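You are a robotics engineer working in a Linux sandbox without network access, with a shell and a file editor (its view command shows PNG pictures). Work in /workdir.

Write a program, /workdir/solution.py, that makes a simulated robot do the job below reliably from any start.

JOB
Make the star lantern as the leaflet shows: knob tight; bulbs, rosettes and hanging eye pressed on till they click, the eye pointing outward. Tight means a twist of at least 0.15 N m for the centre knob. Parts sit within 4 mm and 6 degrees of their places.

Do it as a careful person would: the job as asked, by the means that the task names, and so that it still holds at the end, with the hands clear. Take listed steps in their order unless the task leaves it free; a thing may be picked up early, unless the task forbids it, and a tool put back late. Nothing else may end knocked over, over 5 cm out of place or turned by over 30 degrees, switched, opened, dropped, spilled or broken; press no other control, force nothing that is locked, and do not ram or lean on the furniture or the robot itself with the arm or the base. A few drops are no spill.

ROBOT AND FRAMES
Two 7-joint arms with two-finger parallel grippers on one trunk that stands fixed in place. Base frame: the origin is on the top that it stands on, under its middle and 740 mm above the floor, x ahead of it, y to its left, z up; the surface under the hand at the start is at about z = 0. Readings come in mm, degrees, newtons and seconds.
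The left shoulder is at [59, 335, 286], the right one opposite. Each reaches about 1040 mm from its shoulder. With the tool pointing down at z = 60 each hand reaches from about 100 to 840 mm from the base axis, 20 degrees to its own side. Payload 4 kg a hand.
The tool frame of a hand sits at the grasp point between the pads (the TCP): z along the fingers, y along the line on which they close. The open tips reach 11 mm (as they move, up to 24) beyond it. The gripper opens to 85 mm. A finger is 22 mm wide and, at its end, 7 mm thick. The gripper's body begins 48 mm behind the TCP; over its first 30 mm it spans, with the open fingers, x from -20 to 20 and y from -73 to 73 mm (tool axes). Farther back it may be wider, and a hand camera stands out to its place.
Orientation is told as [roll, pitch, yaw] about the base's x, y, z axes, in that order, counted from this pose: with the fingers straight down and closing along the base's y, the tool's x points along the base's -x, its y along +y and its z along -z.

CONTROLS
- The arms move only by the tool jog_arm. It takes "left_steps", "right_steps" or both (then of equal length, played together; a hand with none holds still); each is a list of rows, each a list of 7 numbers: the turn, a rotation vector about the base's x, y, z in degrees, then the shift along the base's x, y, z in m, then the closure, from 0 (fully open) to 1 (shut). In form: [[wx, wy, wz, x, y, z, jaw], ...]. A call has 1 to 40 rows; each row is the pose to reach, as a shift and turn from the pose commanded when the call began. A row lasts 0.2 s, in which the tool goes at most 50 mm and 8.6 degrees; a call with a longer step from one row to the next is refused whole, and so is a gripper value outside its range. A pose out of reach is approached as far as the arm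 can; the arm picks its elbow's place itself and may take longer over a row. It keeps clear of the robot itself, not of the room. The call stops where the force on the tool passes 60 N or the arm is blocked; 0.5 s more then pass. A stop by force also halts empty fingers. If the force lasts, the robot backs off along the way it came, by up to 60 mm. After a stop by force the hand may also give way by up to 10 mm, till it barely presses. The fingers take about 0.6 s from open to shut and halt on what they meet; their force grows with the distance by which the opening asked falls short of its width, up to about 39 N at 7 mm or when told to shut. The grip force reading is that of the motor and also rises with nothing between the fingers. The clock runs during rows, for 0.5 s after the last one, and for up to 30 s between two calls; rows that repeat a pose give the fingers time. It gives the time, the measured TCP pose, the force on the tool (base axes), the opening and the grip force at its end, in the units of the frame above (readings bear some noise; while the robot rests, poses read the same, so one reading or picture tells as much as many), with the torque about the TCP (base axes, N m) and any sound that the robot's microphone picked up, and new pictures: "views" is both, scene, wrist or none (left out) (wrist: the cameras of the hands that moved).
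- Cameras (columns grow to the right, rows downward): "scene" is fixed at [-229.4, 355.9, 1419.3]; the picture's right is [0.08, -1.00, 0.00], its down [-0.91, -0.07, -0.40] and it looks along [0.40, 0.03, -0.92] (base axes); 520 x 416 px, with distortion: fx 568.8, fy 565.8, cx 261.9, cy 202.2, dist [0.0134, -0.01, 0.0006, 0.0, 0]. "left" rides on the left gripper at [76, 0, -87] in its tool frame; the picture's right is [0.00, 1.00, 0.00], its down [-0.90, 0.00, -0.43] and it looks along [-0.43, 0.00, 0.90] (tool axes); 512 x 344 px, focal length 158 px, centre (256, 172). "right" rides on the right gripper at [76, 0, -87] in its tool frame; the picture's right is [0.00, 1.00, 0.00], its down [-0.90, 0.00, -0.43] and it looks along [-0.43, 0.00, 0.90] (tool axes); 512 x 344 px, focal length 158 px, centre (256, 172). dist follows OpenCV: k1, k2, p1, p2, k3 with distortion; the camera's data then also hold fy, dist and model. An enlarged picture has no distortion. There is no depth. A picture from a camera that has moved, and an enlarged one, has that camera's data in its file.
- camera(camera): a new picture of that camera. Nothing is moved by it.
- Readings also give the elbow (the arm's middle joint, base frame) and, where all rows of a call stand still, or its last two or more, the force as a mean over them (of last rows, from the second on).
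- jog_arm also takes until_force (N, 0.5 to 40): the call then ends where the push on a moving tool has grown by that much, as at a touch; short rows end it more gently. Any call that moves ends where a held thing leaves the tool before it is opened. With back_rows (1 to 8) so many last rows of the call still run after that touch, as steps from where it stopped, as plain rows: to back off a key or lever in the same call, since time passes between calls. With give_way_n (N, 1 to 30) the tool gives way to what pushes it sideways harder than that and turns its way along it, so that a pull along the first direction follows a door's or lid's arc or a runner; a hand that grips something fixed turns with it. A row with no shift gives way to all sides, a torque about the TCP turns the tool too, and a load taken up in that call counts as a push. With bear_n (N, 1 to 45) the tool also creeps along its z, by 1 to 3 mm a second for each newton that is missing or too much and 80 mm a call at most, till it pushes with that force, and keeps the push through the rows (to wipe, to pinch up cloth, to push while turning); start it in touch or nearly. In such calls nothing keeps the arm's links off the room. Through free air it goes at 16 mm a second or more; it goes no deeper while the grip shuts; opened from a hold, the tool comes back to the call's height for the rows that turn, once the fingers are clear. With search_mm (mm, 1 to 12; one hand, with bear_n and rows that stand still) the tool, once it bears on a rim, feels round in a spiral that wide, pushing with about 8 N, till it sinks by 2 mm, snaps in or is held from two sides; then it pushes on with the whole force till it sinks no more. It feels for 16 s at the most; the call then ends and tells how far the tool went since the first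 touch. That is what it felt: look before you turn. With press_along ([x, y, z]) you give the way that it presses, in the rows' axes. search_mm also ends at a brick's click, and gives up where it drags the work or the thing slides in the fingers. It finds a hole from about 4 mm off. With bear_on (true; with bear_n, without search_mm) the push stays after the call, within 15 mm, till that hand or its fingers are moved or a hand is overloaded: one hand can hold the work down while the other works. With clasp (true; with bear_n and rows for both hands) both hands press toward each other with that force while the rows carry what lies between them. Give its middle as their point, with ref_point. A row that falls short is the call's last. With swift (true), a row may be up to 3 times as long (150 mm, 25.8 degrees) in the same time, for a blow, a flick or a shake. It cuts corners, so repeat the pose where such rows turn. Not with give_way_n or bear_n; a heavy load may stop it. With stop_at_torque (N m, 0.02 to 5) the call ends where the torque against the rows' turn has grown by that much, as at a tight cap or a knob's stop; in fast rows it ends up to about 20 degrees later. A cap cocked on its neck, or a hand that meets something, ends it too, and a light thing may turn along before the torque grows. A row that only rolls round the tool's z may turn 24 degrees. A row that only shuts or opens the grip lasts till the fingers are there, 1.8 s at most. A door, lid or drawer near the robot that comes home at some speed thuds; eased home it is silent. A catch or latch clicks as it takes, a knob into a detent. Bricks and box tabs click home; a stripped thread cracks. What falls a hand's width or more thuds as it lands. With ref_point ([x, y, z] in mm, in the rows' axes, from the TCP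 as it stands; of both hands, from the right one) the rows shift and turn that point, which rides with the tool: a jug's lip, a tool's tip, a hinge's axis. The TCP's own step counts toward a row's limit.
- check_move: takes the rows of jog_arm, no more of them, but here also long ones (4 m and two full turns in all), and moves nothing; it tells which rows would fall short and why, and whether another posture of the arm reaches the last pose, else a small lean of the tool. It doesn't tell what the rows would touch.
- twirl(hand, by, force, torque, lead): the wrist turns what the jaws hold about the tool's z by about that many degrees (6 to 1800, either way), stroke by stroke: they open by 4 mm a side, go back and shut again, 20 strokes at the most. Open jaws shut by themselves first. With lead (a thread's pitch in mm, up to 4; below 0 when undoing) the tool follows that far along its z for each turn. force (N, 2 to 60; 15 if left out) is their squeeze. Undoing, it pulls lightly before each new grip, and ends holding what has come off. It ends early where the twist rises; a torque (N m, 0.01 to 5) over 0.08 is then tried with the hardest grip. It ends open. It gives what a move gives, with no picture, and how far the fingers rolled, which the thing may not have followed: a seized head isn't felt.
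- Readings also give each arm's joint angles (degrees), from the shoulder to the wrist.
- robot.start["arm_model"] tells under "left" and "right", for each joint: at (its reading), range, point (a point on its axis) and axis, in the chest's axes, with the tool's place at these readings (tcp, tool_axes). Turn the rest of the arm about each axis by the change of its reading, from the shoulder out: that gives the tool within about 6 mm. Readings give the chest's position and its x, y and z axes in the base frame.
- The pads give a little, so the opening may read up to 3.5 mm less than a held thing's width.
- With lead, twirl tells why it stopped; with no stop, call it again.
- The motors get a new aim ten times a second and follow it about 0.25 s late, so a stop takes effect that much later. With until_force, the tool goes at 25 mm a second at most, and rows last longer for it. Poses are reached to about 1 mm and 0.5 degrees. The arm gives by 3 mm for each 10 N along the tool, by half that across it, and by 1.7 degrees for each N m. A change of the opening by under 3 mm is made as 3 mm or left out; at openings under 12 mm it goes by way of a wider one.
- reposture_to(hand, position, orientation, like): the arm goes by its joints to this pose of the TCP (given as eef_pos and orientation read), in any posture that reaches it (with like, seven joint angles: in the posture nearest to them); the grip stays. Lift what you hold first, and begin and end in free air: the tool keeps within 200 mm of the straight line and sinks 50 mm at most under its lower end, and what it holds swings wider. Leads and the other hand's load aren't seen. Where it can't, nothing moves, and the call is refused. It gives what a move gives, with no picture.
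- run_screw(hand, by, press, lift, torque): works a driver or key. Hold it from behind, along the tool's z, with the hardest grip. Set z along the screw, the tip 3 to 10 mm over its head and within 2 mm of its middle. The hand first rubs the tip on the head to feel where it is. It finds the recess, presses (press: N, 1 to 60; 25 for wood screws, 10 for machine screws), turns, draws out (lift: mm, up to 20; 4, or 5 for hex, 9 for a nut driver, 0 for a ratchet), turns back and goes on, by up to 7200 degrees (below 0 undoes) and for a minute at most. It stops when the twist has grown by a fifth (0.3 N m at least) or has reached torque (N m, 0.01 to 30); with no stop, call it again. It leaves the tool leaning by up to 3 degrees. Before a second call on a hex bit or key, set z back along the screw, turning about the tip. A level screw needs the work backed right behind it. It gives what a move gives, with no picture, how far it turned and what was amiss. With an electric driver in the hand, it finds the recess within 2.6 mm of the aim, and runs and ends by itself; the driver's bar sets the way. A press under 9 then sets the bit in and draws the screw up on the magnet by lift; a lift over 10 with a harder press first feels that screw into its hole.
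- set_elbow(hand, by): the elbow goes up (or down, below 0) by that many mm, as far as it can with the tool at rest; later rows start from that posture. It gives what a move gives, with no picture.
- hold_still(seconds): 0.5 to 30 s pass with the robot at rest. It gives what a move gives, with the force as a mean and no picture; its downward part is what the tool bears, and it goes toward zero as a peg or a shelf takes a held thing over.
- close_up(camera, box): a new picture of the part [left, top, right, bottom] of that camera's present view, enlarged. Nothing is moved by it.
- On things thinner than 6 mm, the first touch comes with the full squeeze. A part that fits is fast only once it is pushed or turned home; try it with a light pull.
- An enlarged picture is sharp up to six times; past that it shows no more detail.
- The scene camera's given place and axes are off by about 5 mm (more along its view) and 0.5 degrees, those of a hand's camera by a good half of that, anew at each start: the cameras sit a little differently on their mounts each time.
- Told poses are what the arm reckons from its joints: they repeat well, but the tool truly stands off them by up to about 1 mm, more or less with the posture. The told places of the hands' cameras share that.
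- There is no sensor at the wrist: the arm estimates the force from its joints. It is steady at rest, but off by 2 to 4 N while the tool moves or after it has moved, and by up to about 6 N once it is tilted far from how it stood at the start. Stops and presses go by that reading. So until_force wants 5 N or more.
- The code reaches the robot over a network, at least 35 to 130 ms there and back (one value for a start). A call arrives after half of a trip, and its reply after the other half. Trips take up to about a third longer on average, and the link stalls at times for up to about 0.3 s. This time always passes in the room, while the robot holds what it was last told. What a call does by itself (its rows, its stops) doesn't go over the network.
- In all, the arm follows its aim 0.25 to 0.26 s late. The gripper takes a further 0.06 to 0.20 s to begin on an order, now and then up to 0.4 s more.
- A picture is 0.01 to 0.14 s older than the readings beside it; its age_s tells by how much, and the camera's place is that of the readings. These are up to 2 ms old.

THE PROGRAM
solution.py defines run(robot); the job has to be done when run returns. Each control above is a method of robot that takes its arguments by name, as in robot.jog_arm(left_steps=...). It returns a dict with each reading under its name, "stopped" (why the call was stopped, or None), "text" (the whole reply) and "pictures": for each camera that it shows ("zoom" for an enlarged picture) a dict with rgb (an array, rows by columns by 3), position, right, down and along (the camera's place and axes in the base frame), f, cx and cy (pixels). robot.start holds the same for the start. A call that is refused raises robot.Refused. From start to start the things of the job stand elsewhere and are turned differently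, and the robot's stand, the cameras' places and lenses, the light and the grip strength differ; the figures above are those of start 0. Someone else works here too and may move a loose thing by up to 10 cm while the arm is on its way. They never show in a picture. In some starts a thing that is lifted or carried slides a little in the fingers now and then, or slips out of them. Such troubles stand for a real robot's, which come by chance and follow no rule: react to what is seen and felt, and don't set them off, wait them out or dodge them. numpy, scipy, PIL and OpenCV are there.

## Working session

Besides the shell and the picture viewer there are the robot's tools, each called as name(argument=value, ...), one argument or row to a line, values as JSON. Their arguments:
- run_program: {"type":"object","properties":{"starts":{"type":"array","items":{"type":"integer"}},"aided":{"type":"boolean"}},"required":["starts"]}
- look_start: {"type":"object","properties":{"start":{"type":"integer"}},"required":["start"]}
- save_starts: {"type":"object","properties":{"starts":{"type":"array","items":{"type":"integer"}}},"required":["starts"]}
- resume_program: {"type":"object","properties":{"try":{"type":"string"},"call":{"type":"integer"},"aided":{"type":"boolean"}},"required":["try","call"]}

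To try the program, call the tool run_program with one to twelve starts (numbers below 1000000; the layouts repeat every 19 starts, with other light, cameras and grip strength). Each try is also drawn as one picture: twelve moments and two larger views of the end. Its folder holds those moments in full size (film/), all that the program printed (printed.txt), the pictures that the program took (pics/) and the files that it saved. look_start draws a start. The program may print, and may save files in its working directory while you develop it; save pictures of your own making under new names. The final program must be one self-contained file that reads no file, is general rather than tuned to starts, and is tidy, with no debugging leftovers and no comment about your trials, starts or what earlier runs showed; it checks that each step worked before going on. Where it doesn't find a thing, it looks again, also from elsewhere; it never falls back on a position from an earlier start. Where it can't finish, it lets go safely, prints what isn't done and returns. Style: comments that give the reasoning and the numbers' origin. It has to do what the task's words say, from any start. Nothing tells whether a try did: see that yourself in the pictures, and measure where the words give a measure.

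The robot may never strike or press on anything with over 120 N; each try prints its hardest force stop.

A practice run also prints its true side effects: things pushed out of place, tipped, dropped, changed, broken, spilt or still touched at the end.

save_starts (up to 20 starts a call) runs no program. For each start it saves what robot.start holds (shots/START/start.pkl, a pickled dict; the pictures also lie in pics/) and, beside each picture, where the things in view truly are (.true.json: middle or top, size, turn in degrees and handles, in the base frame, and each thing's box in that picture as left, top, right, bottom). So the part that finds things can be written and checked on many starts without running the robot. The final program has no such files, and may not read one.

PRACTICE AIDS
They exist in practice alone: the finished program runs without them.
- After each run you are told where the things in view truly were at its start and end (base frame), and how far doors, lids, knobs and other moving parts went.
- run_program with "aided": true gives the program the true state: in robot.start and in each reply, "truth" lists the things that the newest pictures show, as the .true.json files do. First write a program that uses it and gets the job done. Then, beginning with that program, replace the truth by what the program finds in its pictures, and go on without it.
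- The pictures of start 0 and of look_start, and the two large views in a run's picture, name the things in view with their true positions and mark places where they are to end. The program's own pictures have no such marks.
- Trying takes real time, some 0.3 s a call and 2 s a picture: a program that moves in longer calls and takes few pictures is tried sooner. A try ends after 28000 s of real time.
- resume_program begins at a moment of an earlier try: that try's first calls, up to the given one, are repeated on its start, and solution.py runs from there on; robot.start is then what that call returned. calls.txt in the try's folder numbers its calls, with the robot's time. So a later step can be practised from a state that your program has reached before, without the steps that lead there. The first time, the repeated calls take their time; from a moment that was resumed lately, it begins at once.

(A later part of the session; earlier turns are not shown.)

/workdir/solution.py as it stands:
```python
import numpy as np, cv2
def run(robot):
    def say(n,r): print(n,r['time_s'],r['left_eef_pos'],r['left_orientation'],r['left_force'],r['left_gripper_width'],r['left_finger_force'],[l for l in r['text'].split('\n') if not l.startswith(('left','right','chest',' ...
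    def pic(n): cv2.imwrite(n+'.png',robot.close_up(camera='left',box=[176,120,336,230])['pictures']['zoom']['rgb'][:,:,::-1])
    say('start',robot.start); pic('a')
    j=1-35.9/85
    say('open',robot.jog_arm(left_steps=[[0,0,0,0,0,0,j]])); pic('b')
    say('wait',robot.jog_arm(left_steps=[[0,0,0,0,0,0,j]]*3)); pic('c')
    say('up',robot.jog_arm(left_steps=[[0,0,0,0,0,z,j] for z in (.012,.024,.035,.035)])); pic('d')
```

```bash
cd /workdir && cat src/i_work*
```

```text
# ---------------------------------------------------------------------------------------------
# Moving about and keeping track of things
# ---------------------------------------------------------------------------------------------

# Camera stations as bearing, distance and twist from a shoulder. Between them they see round the
# fingers and the robot's posts. The first is out of the other arm's way, and the idle hand waits there.
STATIONS = [(55, 390, 0), (20, 390, 75), (20, 390, -100), (-30, 400, 0)]
CLOSER_STATIONS = [(25, 560, 0), (-10, 520, 60), (-10, 480, -90), (-45, 520, 0), (-45, 360, -90), (30, 330, 90)]
SURVEY_HEIGHT = Table.TALL + 20


@dataclass
class Load:
    hand: Hand
    kind: Kind
    pinch: Pinch
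    width: float      # the opening as it read when the fingers had closed
    held: np.ndarray  # the part in the tool's frame

    @property
    def slipped(self):
        return abs(self.hand.width - self.width) > 3

    @property
    def pose(self):
        return self.hand.pose @ self.held

    @property
    def bodies(self):
        return bodies_of(moved(self.pose, self.kind.shape))


class Workplace:
    """The two hands and what is known of the table, the frame and the loose parts."""

    def __init__(self, robot):
        self.robot = robot
        self.hands = [Hand(robot, "left"), Hand(robot, "right")]
        self.table = Table()
        self.frame = None
        self.mounted = []
        self.loose = {kind: [] for kind in KINDS}
        # The kinds of which a part has been dropped or knocked, and so may lie any way up.
        self.upset = set()
        self.load = None

    def lantern(self):
        """The frame with all that is on it so far."""
        return FRAME + [piece for kind, seat in self.mounted for piece in moved(seat, kind.shape)]

    def lantern_outline(self):
        """The lantern as seen against the table; only the tab keeps its colour."""
        return FRAME[:1] + dyed("solid", bodies_of(self.lantern()[1:]))

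    def lantern_bodies(self, seen_from):
        return bodies_of(moved(inverse(seen_from) @ self.frame, self.lantern()))

    def restack(self):
        self.table.stack(bodies_of(moved(levelled(self.frame), self.lantern())))

    def mislay(self, kind, point):
        """Notes that the part in work has been dropped or knocked about there."""
        self.upset.add(kind)
        self.loose[kind][:1] = [np.array([*point[:2], 10])]

    def check_load(self):
        if self.load and self.load.slipped:
            raise Setback("it slipped in the fingers")

    def check_move(self, reply):
        self.check_load()
        if reply["stopped"]:
            raise Setback("the arm was stopped on its way")

    def swing_along(self, hand, way, joints):
        """Goes by the joints where rows can't; False if that is refused.

        The legs are short and a little higher than the way, because the tool may sag between their ends.
        """
        legs = math.ceil(np.abs(joints - hand.joints).max() / 90 + 0.01)
        for leg, posture in enumerate(np.linspace(hand.joints, joints, legs + 1)[1:], 1):
            try:
                self.check_move(hand.swing_to(shift(z=40) @ way[(len(way) - 1) * leg // legs], posture))
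            except self.robot.Refused:
                return False
        return True

    def reach(self, hand, goal, opening=None):
        """Goes up, across and down to the goal; False if the arm can't."""
        balls, step = hand_balls(hand.width), 40
        if self.load and self.load.hand is hand:
            corners = carry(self.load.held, self.load.kind.corners)
            balls, step = np.vstack([balls, [(*corner, 0, 10) for corner in corners[::len(corners) // 30 + 1]]]), 25
        postures, strains = hand.postures(goal)
        for joints in postures[strains.argsort()[:3]]:
            way = way_over(self.table, hand, goal, joints, balls)
            intrusions = self.table.intrusion(way, balls)
            if intrusions.max() > max(1, intrusions[0] + 0.1):
                continue
            hand.parked = False
            if way[0, 2, 3] > hand.aim[2, 3] + 2:
                self.check_move(hand.move(way[0], step=30))
            # An arm that can't go on down from the goal, or roll there, has been wound against its stops.
            spare = [shift(z=-30) @ goal @ turn(z=roll) for roll in (0, 50, -50)]
            if hand.can_follow([*way[::len(way) // 30 + 1], way[-1], goal, *spare]):
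                self.check_move(hand.follow(way, step))
            elif not self.swing_along(hand, way, joints):
                continue
            if opening:
                hand.set_opening(opening)
            self.check_move(hand.move(goal, step=25, rest=1))
            if length(hand.pose[:3, 3] - goal[:3, 3]) < 4:
                return True
        return False

    def bring(self, hand, goal, opening):
        """Where the arm can't get to the goal as it stands, it may from the easy pose in front of it."""
        hand.shunned.append(goal)
        if not (self.reach(hand, goal, opening)
                or self.reach(hand, hand.station(0, 350, 0, 160)) and self.reach(hand, goal, opening)):
            raise Setback("the arm couldn't reach")
        hand.shunned.pop()

    def park(self, hand):
        if not hand.parked:
            self.bring(hand, hand.station(*STATIONS[0], SURVEY_HEIGHT), FULL_OPENING)
            hand.parked = True

    def travel(self, hand, goal, opening=None):
        """Brings the hand to the goal, and the other out of its way."""
        for other in self.hands:
            if other is not hand:
                self.park(other)
        self.bring(hand, goal, opening)

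    def go_over(self, point, distance, hands, earlier=(), angle=30):
        """Brings a camera over the point, if possible at that angle to the earlier views. Gives its hand."""
        choices = []
        for hand, lean in itertools.product(hands, (CAMERA_LEAN, 5, 45, -10, 60, -25)):
            poses = viewpoints(hand, point, distance, lean)
            cost = effort(self.table, hand, poses, hand_balls(FULL_OPENING))
            # The hand that can reach down there is likely to be the one that takes the part.
            cost += abs(lean - CAMERA_LEAN) / 50 + 0.5 * hand.parked
            cost += 0.7 * min(hand.strain(viewpoints(hand, point, 130, 0)).min(), 1)
            for view in earlier:
                between = np.degrees(np.arccos(np.clip((poses @ hand.camera)[:, :3, 2] @ view.eye[:3, 2], -1, 1)))
                cost += 4 * np.maximum(1 - between / angle, 0)
            choices.append((cost.min(), hand, poses[cost.argmin()]))
        _, hand, pose = min(choices, key=lambda choice: choice[0])
        self.travel(hand, pose, None if self.load else FULL_OPENING)
        return hand

    def look_from(self, stations, height):
        """Views from those of the stations that have room for the hand."""
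        views = []
        for hand in sorted(self.hands, key=lambda hand: hand.parked):
            for station in stations:
                goal = hand.station(*station, height)
                if effort(self.table, hand, goal, hand_balls(FULL_OPENING)) < 2:
                    self.travel(hand, goal, FULL_OPENING)
                    views.append(hand.look())
        return views

    def single_out(self, kind, view):
        """Makes such parts stand out in the view even where they lie on or beside the lantern."""
        view.overlook(moved(self.frame, self.lantern()), dict(kind.shape))
        return view

    def first_survey(self):
        """Maps the table from above all that may stand on it."""
        for hand in self.hands:
            hand.move(at_height(hand.aim, SURVEY_HEIGHT))
        views = self.look_from(STATIONS, SURVEY_HEIGHT)
        self.frame, score = max((match(view, dyed("wood", WHEEL), [flat_pose(*view.eye[:2, 3], yaw)
                                                                   for yaw in range(0, 72, 9)], 500)
                                 for view in views), key=lambda found: found[1])
        if score < 0.35:
            raise Setback("the frame isn't in sight")
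        parts = [(point, kind.size) for kind in KINDS for point in self.note_sightings(kind, views)]
        self.table.draw(views, self.frame, parts, [np.zeros(3), *(hand.shoulder for hand in self.hands)])
        self.restack()

    def note_sightings(self, kind, views):
        """Lists the likeliest places of such parts, three more than there are. Gives those without the three."""
        places = []
        for point, _ in sorted((seen for view in views for seen in sightings(view, kind)), key=lambda seen: -seen[1]):
            if self.table.is_open(point) and all(length(point - other) > kind.size / 2 for other in places):
                places.append(point)
        missing = sum(own is kind for own, _ in STEPS[len(self.mounted):])
        self.loose[kind] = places[:missing + 3]
        return places[:missing]

    def fit_frame(self, view):
        """Measures the frame; False if it isn't where it was.

        Its height and tilt are fitted too: that takes up the arm's own errors in this posture.
        The rim fits however the frame is turned, so a poor fit is tried again from other headings.
        """
        def fit(guess):
            guess = levelled(guess)
            return fit_pose(view, self.lantern_outline(), guess, guess, (8, 8, 1.5, 0.4, 0.4, 4), (10, 5, 2.5, 1.2, 1))

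        best, best_share = fit(self.frame)
        for yaw in (3, -3, 6, -6, 9, -9) if best_share < 0.97 else ():
            pose, share = fit(self.frame @ turn(z=yaw))
            if share > best_share + 0.02:
                best, best_share = pose, share
        if abs(heading(inverse(self.frame) @ best)) > 0.7:
            best, best_share = fit(best)
        if best_share > 0.6:
            self.frame = best
        return best_share > 0.6

    def look_past_load(self, hand):
        return hand.look(hidden=self.load.bodies if self.load else ())

    def find_frame(self, hands, headings=range(-36, 37, 6)):
        """Seeks the frame from above, within reach of someone's push from where it last was. Gives the view."""
        views, last = [], self.frame
        for _ in range(3):
            views.append(self.look_past_load(self.go_over(last[:3, 3], 330, hands, views)))
            guesses = [levelled(last) @ turn(z=yaw) for yaw in headings]
            self.frame, _ = match(views[-1], self.lantern_outline(), guesses, 140)
            if self.fit_frame(views[-1]):
                self.table.renew(views[-1], self.frame, self.lantern_bodies(np.eye(4)))
                self.restack()
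                return views[-1]
        self.frame = last
        raise Setback("the frame isn't in sight")

    def calibrate(self, hand):
        """Finds how the camera sits on the hand: seen from several sides, the frame must stay in one place."""
        line = self.frame[:3, 3] - hand.shoulder * [1, 1, 0]
        point = self.frame[:3, 3] + unit(line) * (np.clip(length(line), 380, 480) - length(line))
        views = []
        for lean in (45, 0):
            poses = viewpoints(hand, point, 240, lean)
            costs = effort(self.table, hand, poses, hand_balls(FULL_OPENING))
            poses = poses[costs <= max(0.35, np.sort(costs)[4])]
            poses = poses[np.argsort(hand.postures(poses)[0][:, 0, 6] * (1 if lean else -1))]
            for goal in poses[[0, len(poses) // 2, -1]]:
                self.travel(hand, goal)
                views.append(hand.look())
        frame = levelled(self.frame)
        # The mounts are told to be off by about 3 mm and 0.3 degrees.
        x, share = fit_outlines(
            views, self.lantern_outline(),
            lambda x: [inverse(view.told @ nudge(x[3:])) @ frame @ flat_pose(*x[:3]) for view in views],
            (8, 8, 4, 3, 3, 3, 0.4, 0.4, 0.4), (10, 6, 4, 2, 1, 1))
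        if share < 0.7:
            raise Setback("the frame has moved")
        hand.mount, self.frame = nudge(x[3:]), frame @ flat_pose(*x[:3])

    def measure_lying(self, view, kind, guess):
        """The exact pose of a part that lies close to the guess, or None."""
        pivot = shift(*kind.middle(guess))
        pose, share = fit_pose(view, kind.solid, guess, pivot, (6, 6, 0.01, 0.01, 0.01, 10), (7, 4, 2, 1.5))
        return pose if share > 0.5 else None

    def measure_fallen(self, view, kind, middle):
        """The pose of a part that may lie any way up and on anything, from this view and two more; or None."""
        views, middles = [view], [middle]
        for _ in range(2):
            hand = self.go_over(middle, 220, self.hands, views, 50)
            views.append(self.single_out(kind, hand.look(middle, kind.size + 80)))
            behind = views[-1].at_height(views[-1].project(middle), 10)
            middles.append(kind.middle(locate(views[-1], kind, behind, 40)[0]))
            middle = crossing(views, np.array(middles))
        pose, share = fit_any_way_up(views, kind, middle)
        return pose if share > 0.5 else None

    def identify(self, view, kind, place):
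        """The pose of the part that this close view shows at that place, or None."""
        guess, score = locate(view, kind, place, 20)
        pose = self.measure_lying(view, kind, guess) if score > 0.55 else None
        if kind in self.upset and score > 0.3:
            fallen = self.measure_fallen(view, kind, kind.middle(guess))
            if fallen is not None and (pose is None or not kind.lies_flat(fallen)):
                return fallen
        return pose

    def inspect(self, kind, point):
        """The pose of the part at or, if it has been moved or has rolled, near that point; or None."""
        views, around_it = [], 300 if kind in self.upset else 150
        for _ in range(2):
            hand = self.go_over(point, 260, self.hands, views)
            views.append(self.single_out(kind, hand.look()))
            others = [place for place, _ in sorted(sightings(views[-1], kind), key=lambda seen: -seen[1])
                      if 15 < length(place - point) < around_it and self.table.is_open(place)
                      and all(length(place - known) > 25 for known in self.loose[kind])]
            for place, view in [(place, hand.look(place, kind.size + 70)) for place in [point, *others[:2]]]:
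                pose = self.identify(self.single_out(kind, view), kind, place)
                if pose is not None:
                    ignored = bodies_of(moved(pose, kind.shape)) + self.lantern_bodies(np.eye(4))
                    self.table.renew(views[-1], self.frame, ignored)
                    self.restack()
                    return pose
        return None

    def find(self, kind):
        """The pose of a loose part of that kind: at the places noted, else after a new look all round."""
        for stations, height in (None, None), (STATIONS, SURVEY_HEIGHT), (CLOSER_STATIONS, 170):
            if stations:
                views = [self.find_frame(self.hands), *self.look_from(stations, height)]
                self.note_sightings(kind, [self.single_out(kind, view) for view in views])
            while self.loose[kind]:
                place = self.loose[kind].pop(0)
                pose = self.inspect(kind, place) if self.table.is_open(place) else None
                if pose is not None:
                    middle = kind.middle(pose)
                    self.loose[kind] = [middle] + [place for place in self.loose[kind] if length(place - middle) > 15]
                    return pose
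        self.upset.add(kind)
        raise Setback("it isn't in sight")
```

```bash
cd /workdir && cat src/j_job* devrun.py mk.sh ed.py
```

```text
# ---------------------------------------------------------------------------------------------
# The job
# ---------------------------------------------------------------------------------------------

class Job(Workplace):
    def __init__(self, robot):
        super().__init__(robot)
        # The seat of the part in work, once that part has been let go of there.
        self.placed = None
        self.knob_turned = 0.0

    def take(self, kind, plan):
        hand, pinch = plan.hand, plan.pinch
        self.travel(hand, shift(z=30) @ plan.start @ plan.grip, pinch.width + SPREAD)
        view = self.single_out(kind, hand.look(kind.middle(plan.start), kind.size + 30))
        pose = self.measure_lying(view, kind, plan.start)
        if pose is None and kind not in self.upset:
            raise Setback("it has been moved")
        pose = plan.start if pose is None else pose
        goal = pose @ plan.grip
        hand.move(shift(z=22) @ goal, rest=1)
        hand.move(goal, step=5, rest=1, until_force=8)
        down = hand.pose[2, 3] < goal[2, 3] + 2.5
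        if down:
            hand.open_to(0)
        # The pads give, so the opening reads up to 3.5 mm less than the part's width. To be laid
        # down again, the part needn't be held just where it was meant to be.
        least, most = (pinch.width - 4.5, pinch.width + 1.5) if plan.direct else (4, pinch.width + SPREAD - 1)
        if not (down and least < hand.width < most):
            hand.open_to(pinch.width + SPREAD)
            hand.shunned.append(goal)
            self.mislay(kind, kind.middle(pose))
            raise Setback("the fingers didn't get hold of it")
        # The fingers push it to their middle.
        held = inverse(hand.pose) @ pose
        self.load = Load(hand, kind, pinch, hand.width, shift(y=-(held @ kind.jaws(pinch))[1, 3]) @ held)
        self.check_move(hand.move(shift(z=35) @ hand.aim, step=12, rest=1))
        self.measure_load(kind.solid)

    def measure_load(self, shape):
        """Measures how the part sits in the fingers; if it isn't as it was, it is sought further round."""
        hand, kind, pinch = self.load.hand, self.load.kind, self.load.pinch
        view = hand.look(kind.middle(self.load.pose), kind.size + 25)
        pivot = hand.pose @ shift(z=tip_reach(pinch.width) - pinch.depth)
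        for spread, reaches, enough in (((2, 1, 0.5, 0.5, 2, 3), (4, 2, 1.2, 1), 0.4),
                                        ((5, 1, 2, 0.5, 10, 3), (9, 6, 4, 2, 1.2, 1), 0.6)):
            pose, share = fit_pose(view, shape, self.load.pose, pivot, spread, reaches)
            if share > enough:
                self.load.held = inverse(hand.pose) @ pose
                return

    def let_go(self):
        hand, pinch, self.load = self.load.hand, self.load.pinch, None
        hand.open_to(pinch.width + SPREAD)
        hand.move(shift(z=35) @ hand.aim, step=12, rest=1)

    def put_down(self, spot):
        hand, kind = self.load.hand, self.load.kind
        goal = spot @ inverse(self.load.held)
        self.travel(hand, shift(z=12) @ goal)
        hand.move(shift(z=-3) @ goal, step=2, until_force=6)
        self.loose[kind][:1] = [kind.middle(spot)]
        self.let_go()

    def height_over(self, seat):
        return (inverse(self.frame @ seat) @ self.load.pose)[2, 3]

    def insert(self, seat):
        """Brings the load over its socket, post or peg and lowers it till it rests."""
        hand, kind = self.load.hand, self.load.kind

        def tool(height):
            return self.frame @ shift(z=height) @ seat @ inverse(self.load.held)

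        for _ in range(3):
            self.travel(hand, tool(kind.mouth + 20))
            if not self.fit_frame(self.look_past_load(hand)):
                self.find_frame([hand])
                continue
            self.measure_load(kind.before(self.lantern_bodies(self.load.pose)))
            self.check_move(hand.move(tool(kind.mouth + 4), step=8, rest=1))
            hand.clicked = False
            hand.move(tool(kind.rest - 3), step=1.5, until_force=6)
            # Feeling round for the hole drags the frame along if the part is already in it.
            for _ in range(2):
                if self.height_over(seat) > kind.rest + 3 and not self.load.slipped:
                    hand.press(7, rows=2, search_mm=4)
            # A part that slips once it has found the hole falls the rest of the way by itself.
            if self.height_over(seat) < (kind.mouth - 2 if self.load.slipped else kind.rest + 3.5):
                return
            self.check_load()
        raise Setback("it wouldn't go on")

    def press_home(self, seat):
        """Presses ever harder till it clicks, or till the part slides in the fingers."""
        hand = self.load.hand
        for force in (14, 19, 24, 29):
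            if not (hand.clicked or self.load.slipped) and self.height_over(seat) > -2.5:
                hand.press(force)

    def place(self, kind, seat):
        """Finds a part and sets it on its seat, by way of free spots if it lies awkwardly."""
        for _ in range(5):
            pose = self.find(kind)
            if kind.lies_flat(pose):
                plan = choose_plan(self.table, self.hands, kind, pose, levelled(self.frame) @ seat)
            else:
                plan = rescue_plan(self.table, self.hands, kind, pose)
            seat = inverse(levelled(self.frame)) @ plan.goal if plan.direct else seat
            self.take(kind, plan)
            if plan.direct:
                self.insert(seat)
                if kind.clicks:
                    self.press_home(seat)
                self.let_go()
                self.placed = seat
                return
            self.put_down(plan.goal)
        raise Setback("no grip suits it")

    def come_over(self, tools, opening):
        """Brings a hand over the easiest of these tool poses on the frame. Gives the hand and that pose."""
        costs = [effort(self.table, hand, self.frame @ tools, hand_balls(opening)) + lean_of(tools) / 40
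                 + 0.3 * hand.parked for hand in self.hands]
        hand, tool = self.hands[np.argmin(np.min(costs, 1))], tools[np.argmin(np.min(costs, 0))]
        self.travel(hand, self.frame @ shift(z=35) @ tool, opening)
        if not self.fit_frame(hand.look()):
            self.find_frame(self.hands)
            raise Setback("the frame has moved")
        hand.move(self.frame @ shift(z=20) @ tool, step=8, rest=1)
        return hand, self.frame @ tool

    def press_on_top(self, kind, seat):
        """Presses with the shut finger tips, for a part that hasn't clicked yet. False if it isn't there."""
        top = [0, 0, kind.corners[:, 2].max()]
        hand, tool = self.come_over(np.array([seat @ tool_at(top, yaw, lean) @ shift(z=-tip_reach(0))
                                              for lean in (0, 20, -20) for yaw in range(0, 360, 30)]), 0.01)
        hand.clicked = False
        touched = hand.move(shift(z=-5) @ tool, step=1.5, until_force=6)["stopped"]
        there = touched and hand.pose[2, 3] < tool[2, 3] + kind.rest + 3.5
        for force in (20, 28, 36, 44):
            if there and not hand.clicked:
                hand.press(force)
        hand.move(shift(z=35) @ hand.aim, step=12, rest=1)
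        if there and not hand.clicked:
            print(f"{kind.name}: pressed on with 44 N, but no click was heard")
        return there

    def is_tight(self, hand, home, opening):
        """Turns the knob on while pressing the frame on the table; True if the twist stops the hand.

        The reading of the twist is good to 0.06 N m, hence 0.22 for the 0.15 that is asked.
        """
        hand.open_to(0)
        hand.press(10, rows=2)
        stopped = hand.move(hand.aim @ turn(z=30), swing=2, bear_n=10, stop_at_torque=0.22)["stopped"]
        hand.open_to(opening)
        hand.move(home, rest=1)
        return bool(stopped) and "torque" in stopped

    def screw_tight(self, kind, seat):
        """Runs the knob down its thread and tightens it. False if it isn't on the post."""
        pinch = kind.pinches[0]
        opening = pinch.width + SPREAD
        # The finger tips stay 3.5 mm over the flower, and the knob sinks between them as it turns.
        hand, home = self.come_over(kind.variants(seat) @ shift(z=1) @ kind.grips(pinch)[0], opening)
        hand.move(home, step=3, rest=1, until_force=8)
        hand.open_to(0)
        there = abs(hand.width - pinch.width) < 4 and hand.pose[2, 3] < home[2, 3] + 3
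        tight = False
        for _ in range(16 if there else 0):
            # Three strokes at a time, with the thread's lead of 1 mm: over more the hand drifts off the knob.
            reply = hand.note(self.robot.twirl(hand=hand.side, by=470, lead=1.0, torque=0.15))
            self.knob_turned += reply["fingers rolled"]
            hand.resync()
            hand.set_opening(opening)
            hand.move(home, rest=1)
            # The thread takes six turns; a twist that comes much sooner is only a snag.
            tight = (reply["stopped"] and any(self.is_tight(hand, home, opening) for _ in range(2))
                     and self.is_tight(hand, home, opening) and self.knob_turned > 4 * 360)
            if tight:
                break
        hand.open_to(opening)
        hand.move(shift(z=35) @ hand.aim, step=12, rest=1)
        if there:
            # The twist may have turned the frame.
            self.find_frame(self.hands)
            if not tight:
                raise Setback("it wouldn't get tight")
        return there

    def lies_on_seat(self, hand, kind, seat):
        """Whether a part that is only laid on lies as it should, seen by the hand that has let go of it."""
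        if not self.fit_frame(hand.look()):
            self.find_frame(self.hands)
            hand = self.go_over((self.frame @ seat)[:3, 3], 150, self.hands)
            self.fit_frame(hand.look())
        due = self.frame @ seat
        view = hand.look(kind.middle(due), kind.size + 25)
        pose, share = fit_pose(view, kind.before(self.lantern_bodies(due)), due, due, (1, 1, 2, 2, 2, 3), (4, 2, 1.2, 1))
        off = inverse(due) @ pose
        return share > 0.4 and length(off[:3, 3]) < 3.5 and length(rotation_vector(off)) < 4.5

    def mount(self, kind, seat):
        if self.placed is None:
            self.place(kind, seat)
        seat, hand = self.placed, min(self.hands, key=lambda hand: hand.parked)
        if kind is CENTRE_KNOB:
            there = self.screw_tight(kind, seat)
        elif kind.clicks:
            there = hand.clicked or self.press_on_top(kind, seat)
        else:
            there = self.lies_on_seat(hand, kind, seat)
        self.placed = None
        if not there:
            self.mislay(kind, kind.middle(self.frame @ seat))
            raise Setback("it isn't on its seat")
        self.mounted.append((kind, seat))
        del self.loose[kind][:1]
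        for hand in self.hands:
            hand.shunned.clear()
        self.restack()

    def recover(self):
        """After a setback: lays down what is still held, and notes where to look for what isn't."""
        if not self.load:
            return
        hand, kind, pinch = self.load.hand, self.load.kind, self.load.pinch
        # Fingers that have lost their load take a moment to shut.
        hand.play([hand.aim] * 3)
        if self.load.slipped:
            self.mislay(kind, kind.middle(self.load.pose))
            self.load.width = hand.width
        if hand.width < 3:
            self.load = None
            return
        grips = inverse(self.load.held)[None]
        spots, costs = resting_places(self.table, hand, kind, pinch, grips, self.load.pose[:3, 3])
        self.put_down(spots[costs.argmin()])

    def persist(self, what, step, *arguments):
        """Tries the step until it works; False if it doesn't."""
        for _ in range(8):
            try:
                self.recover()
                step(*arguments)
                return True
            except (Setback, self.robot.Refused) as setback:
                print(f"{what}: {setback}")
        return False

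    def prepare(self):
        self.first_survey()
        self.find_frame(self.hands, range(0, 360, 6))
        for hand in sorted(self.hands, key=lambda hand: hand.parked):
            self.calibrate(hand)

    def build(self):
        if self.persist("frame", self.prepare):
            for kind, seat in STEPS[len(self.mounted):]:
                if not self.persist(kind.name, self.mount, kind, seat):
                    break
        for hand in sorted(self.hands, key=lambda hand: hand.parked):
            self.persist("hands clear", self.park, hand)
        if len(self.mounted) < len(STEPS):
            print("Not done:", ", ".join(kind.name for kind, _ in STEPS[len(self.mounted):]))


def run(robot):
    Job(robot).build()


# ---- dev only ----
import pickle as _pk, time as _tm
_lg=open('log.txt','w')
np.set_printoptions(precision=1,suppress=True,linewidth=200)
def P(*a): _lg.write(' '.join(map(str,a))+'\n'); _lg.flush()
_st={'n':0,'job':None,'pic':''}
def print(*a): P('   SAY',f"c{_st['n']}",*a)
class Spy:
    def __init__(s,r): s.r=r; s.start=r.start; s.Refused=r.Refused; s.last=r.start
    def __getattr__(s,name):
        f=getattr(s.r,name)
        def g(**k):
            try: out=f(**k)
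            except s.Refused as e: P('   REFUSED',name,k.get('hand'),np.round(k.get('position',0)),np.round(k.get('like',0)),str(e)[:100]); raise
            _st['n']+=1
            for c,p in (out.get('pictures') or {}).items():
                nm=_st['pic']=f"p{_st['n']:04d}"; j=_st['job']
                q={a:b for a,b in p.items()}; q['rgb']=cv2.imencode('.png',p['rgb'])[1]
                q['reply']={a:b for a,b in s.last.items() if a not in('pictures','truth','arm_model')}; q['side']=k['camera']; q['truth']=out.get('truth')
                if j and j.load and q['truth']:
                    m=j.load.kind.middle(j.load.pose); tr=q['truth']['things'] if isinstance(q['truth'],dict) else q['truth']
                    t=min(tr,key=lambda t:length(t['centre']-m),default=None)
                    if t and length(t['centre']-m)<30: _st['tr']=f" true {t['centre']-m}"
                if j:
                    h=j.hands[k['camera']=='right']; q.update(mount=h.mount,gains=h.gains,frame=j.frame,mounted=[(a.name,b) for a,b in j.mounted],load=j.load and (j.load.kind.name,j.load.held))
                _pk.dump(q,open(nm+'.pkl','wb'))
            if name=='check_move' and 'fall short' in out['text']: P('   short:',out['text'][:230])
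            if 'left_eef_pos' in out:
                s.last=out; sd=k.get('hand') or ('left' if 'left_steps' in k else 'right')
                opt={a:b for a,b in k.items() if not a.endswith('_steps') and a not in('press_along','hand','position','orientation','like')}
                ex=[l for l in out['text'].split('\n') if l and not l.startswith(('time_s','left_','right_','chest ','stopped')) and 'joints allow' not in l]
                if name=='reposture_to': ex.append('REPOS')
                if name=='reposture_to' and np.abs(np.array(out[sd+'_joint angles'])-k['like']).max()>40: ex.append(f"like {np.round(k['like'])} got {np.round(out[sd+'_joint angles'])}")
                if (opt or out['stopped'] or ex) and not (opt=={'until_force':8} and not out['stopped'] and not ex):
                    j=_st['job']; h=''
                    if j and j.load and _st.get('seat') is not None:
                        j.load.hand.note(out); h=(inverse(j.frame@_st['seat'])@j.load.pose)[:3,3]
                    P(f"   c{_st['n']} t{out['time_s']:.0f}",name[:5],opt,h,'F',out[sd+'_force'],'Mz',out[sd+'_moment'][2],'w',out[sd+'_gripper_width'],out[sd+'_finger_force'],(out['stopped'] or '')[:130].replace('stopped in ','').replace('the force on the tool changed by as much as was asked; the commanded pose now lies on the row','touch').split("'s lin")[0],ex or '')
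            return out
        return g
def six(a,b):
    d=inverse(a)@b; return np.r_[d[:3,3],rotation_vector(d)]
import inspect as _in
_fp=fit_pose
def fit_pose(view,shape,guess,pivot,spread,reaches):
    p,s=_fp(view,shape,guess,pivot,spread,reaches); d=inverse(pivot)@p@inverse(guess)@pivot
    if _in.stack()[1].function=='fit': _st['share']=max(s,_st.get('share',0) if _st.get('sp')==_st['pic'] else 0); _st['sp']=_st['pic']; return p,s
    P('  ',_st['pic'],_in.stack()[1].function,f'{s:.2f}',np.r_[d[:3,3],rotation_vector(d)],_st.pop('tr','')); return p,s
_ff=Workplace.fit_frame
def _fit_frame(s,view):
    a=levelled(s.frame); ok=_ff(s,view); P('  ',_st['pic'],'fit_frame',ok,f"{_st['share']:.2f}",six(a,s.frame),_st.pop('tr','')); return ok
Workplace.fit_frame=_fit_frame
_fa=fit_any_way_up
def fit_any_way_up(views,kind,middle):
    p,s=_fa(views,kind,middle); P('  ',_st['pic'],'ANYWAY',f'{s:.2f}',middle,kind.middle(p),f'tilt {kind.tilt(p):.0f} head {heading(p):.0f} low {carry(p,kind.corners)[:,2].min():.1f}'); return p,s
_rp=rescue_plan
def rescue_plan(table,hands,kind,pose):
    p=_rp(table,hands,kind,pose); h=p.hand; b=hand_balls(p.pinch.width+SPREAD)
    f=lambda T:f'lean {lean_of(T):.0f} str {h.strain(T):.2f} intr {table.intrusion(T,b):.2f}'
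    P(f'   plan {p.cost:.2f}',h.side,f'RESCUE{kind.pinches.index(p.pinch)} {p.goal[:2,3]} tilt {kind.tilt(p.goal):.0f}','|',f(p.start@p.grip),'|',f(p.goal@p.grip)); return p
_re=Workplace.reach
def _reach(s,hand,goal,opening=None):
    t=s.robot.last['time_s']; ok=_re(s,hand,goal,opening); q=hand.postures(goal)[0]; dev=np.abs(q-hand.joints).max(1).min()
    if not ok or dev>45: P('   reach',ok,hand.side,goal[:3,3].round(),f'lean {lean_of(goal):.0f} dev {dev:.0f}',hand.joints.round())
    return ok
Workplace.reach=_reach
_wo=way_over
def way_over(table,hand,goal,joints,balls):
    w=_wo(table,hand,goal,joints,balls); i=table.intrusion(w,balls).max()
    if i>.6 or (_st['job'].load and w[:,2,3].max()>150): P(f"   way c{_st['n']} z {w[:,2,3].max():.0f} intr {i:.2f} str {hand.strain(w).max():.2f}",hand.aim[:3,3].round(),goal[:3,3].round())
    return w
_fo=fit_outlines
def fit_outlines(views,*a):
    x,s=_fo(views,*a)
    if len(views)>3: P('   calib',len(views),f'{s:.2f}',np.round(x,2).tolist())
    return x,s
_lo=locate
def locate(view,kind,point,radius):
    p,s=_lo(view,kind,point,radius)
    if _in.stack()[1].function!='sightings': P('  ',_st['pic'],'locate',point[:2],f'{s:.2f}',kind.middle(p)[:2])
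    return p,s
_cp=choose_plan
def choose_plan(table,hands,kind,pose,seat):
    p=_cp(table,hands,kind,pose,seat); h=p.hand; b=hand_balls(p.pinch.width+SPREAD)
    f=lambda T:f'lean {lean_of(T):.0f} str {h.strain(T):.2f} intr {table.intrusion(T,b):.2f}'
    P(f'   plan {p.cost:.2f}',h.side,'direct' if p.direct else f'RELAY{kind.pinches.index(p.pinch)} {p.goal[:2,3]}','|',f(p.start@p.grip),'|',f(p.goal@p.grip)); return p
_mo=Job.mount
def _mount(s,kind,seat):
    if _st['n']>1800: raise SystemExit
    _st['seat']=None; P(f"== {len(s.mounted)} {kind.name} c{_st['n']} t{s.robot.last['time_s']:.0f} frame",s.frame[:2,3],f'{heading(s.frame):.1f}')
    _pk.dump(dict(frame=s.frame,mounted=[(KINDS.index(k),q) for k,q in s.mounted],loose=[s.loose[k] for k in KINDS],hands=[(h.mount,h.gains,h.parked,h.jaw,h.aim) for h in s.hands],table=(np.packbits(s.table.bare),np.packbits(s.table.foreign),cv2.imencode('.png',s.table.tall.astype(np.uint16))[1])),open(f"state{_st['n']}.pk",'wb'))
    return _mo(s,kind,seat)
Job.mount=_mount
_ins=Job.insert
def _insert(s,seat): _st['seat']=seat; return _ins(s,seat)
Job.insert=_insert
_run=run
def run(robot):
    import os
    global Job
    spy=Spy(robot); J=Job
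    if 'arm_model' not in robot.start:
        d,n=open('/workdir/resume.txt').read().split(); now=robot.start
        spy.start=_pk.load(open(f"/workdir/shots/{int(d.split('start')[1])%19}/start.pkl",'rb')); spy.last=now; _st['n']=int(n)
        q=_pk.load(open(f'/workdir/runs/{d}/state{n}.pk','rb')); j=J(spy); _st['job']=j
        j.frame=q['frame']; j.mounted=[(KINDS[k],p) for k,p in q['mounted']]; j.loose=dict(zip(KINDS,q['loose']))
        for h,v in zip(j.hands,q['hands']): h.note(now); h.mount,h.gains,h.parked,h.jaw,h.aim=v
        t=j.table; t.bare,t.foreign=(np.unpackbits(b)[:t.bare.size].reshape(t.bare.shape)>0 for b in q['table'][:2]); t.tall=cv2.imdecode(q['table'][2],-1).astype(float); j.restack()
        j.prepare=lambda:None
    else:
        j=J(spy); _st['job']=j
    Job=lambda r:j
    try: _run(spy)
    except SystemExit: pass
    finally: P('END',len(j.mounted),f"c{_st['n']} t{spy.last['time_s']:.0f}",'frame',j.frame[:2,3],f'{heading(j.frame):.1f}','cpu',round(_tm.process_time()))
#!/bin/bash
# mk.sh : library + dev helpers -> solution.py ; mk.sh final : library alone
cd /workdir
if [ "$1" = final ]; then cat src/[a-y]*.py > solution.py; else cat src/[a-y]*.py devrun.py $1 > solution.py; fi
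python3 -m py_compile solution.py
def sub(f,a,b,n=1):
    s=open(f).read(); assert s.count(a)>=1,(f,a); open(f,'w').write(s.replace(a,b) if n==0 else s.replace(a,b,n))
def between(f,a,b,new):
    s=open(f).read(); i=s.index(a); j=s.index(b,i) if b else len(s); open(f,'w').write(s[:i]+new+s[j:])
import glob
A,B,C,D,E,F,G,H,I,J=sorted(glob.glob('/workdir/src/[a-j]*.py')); R='/workdir/devrun.py'
```

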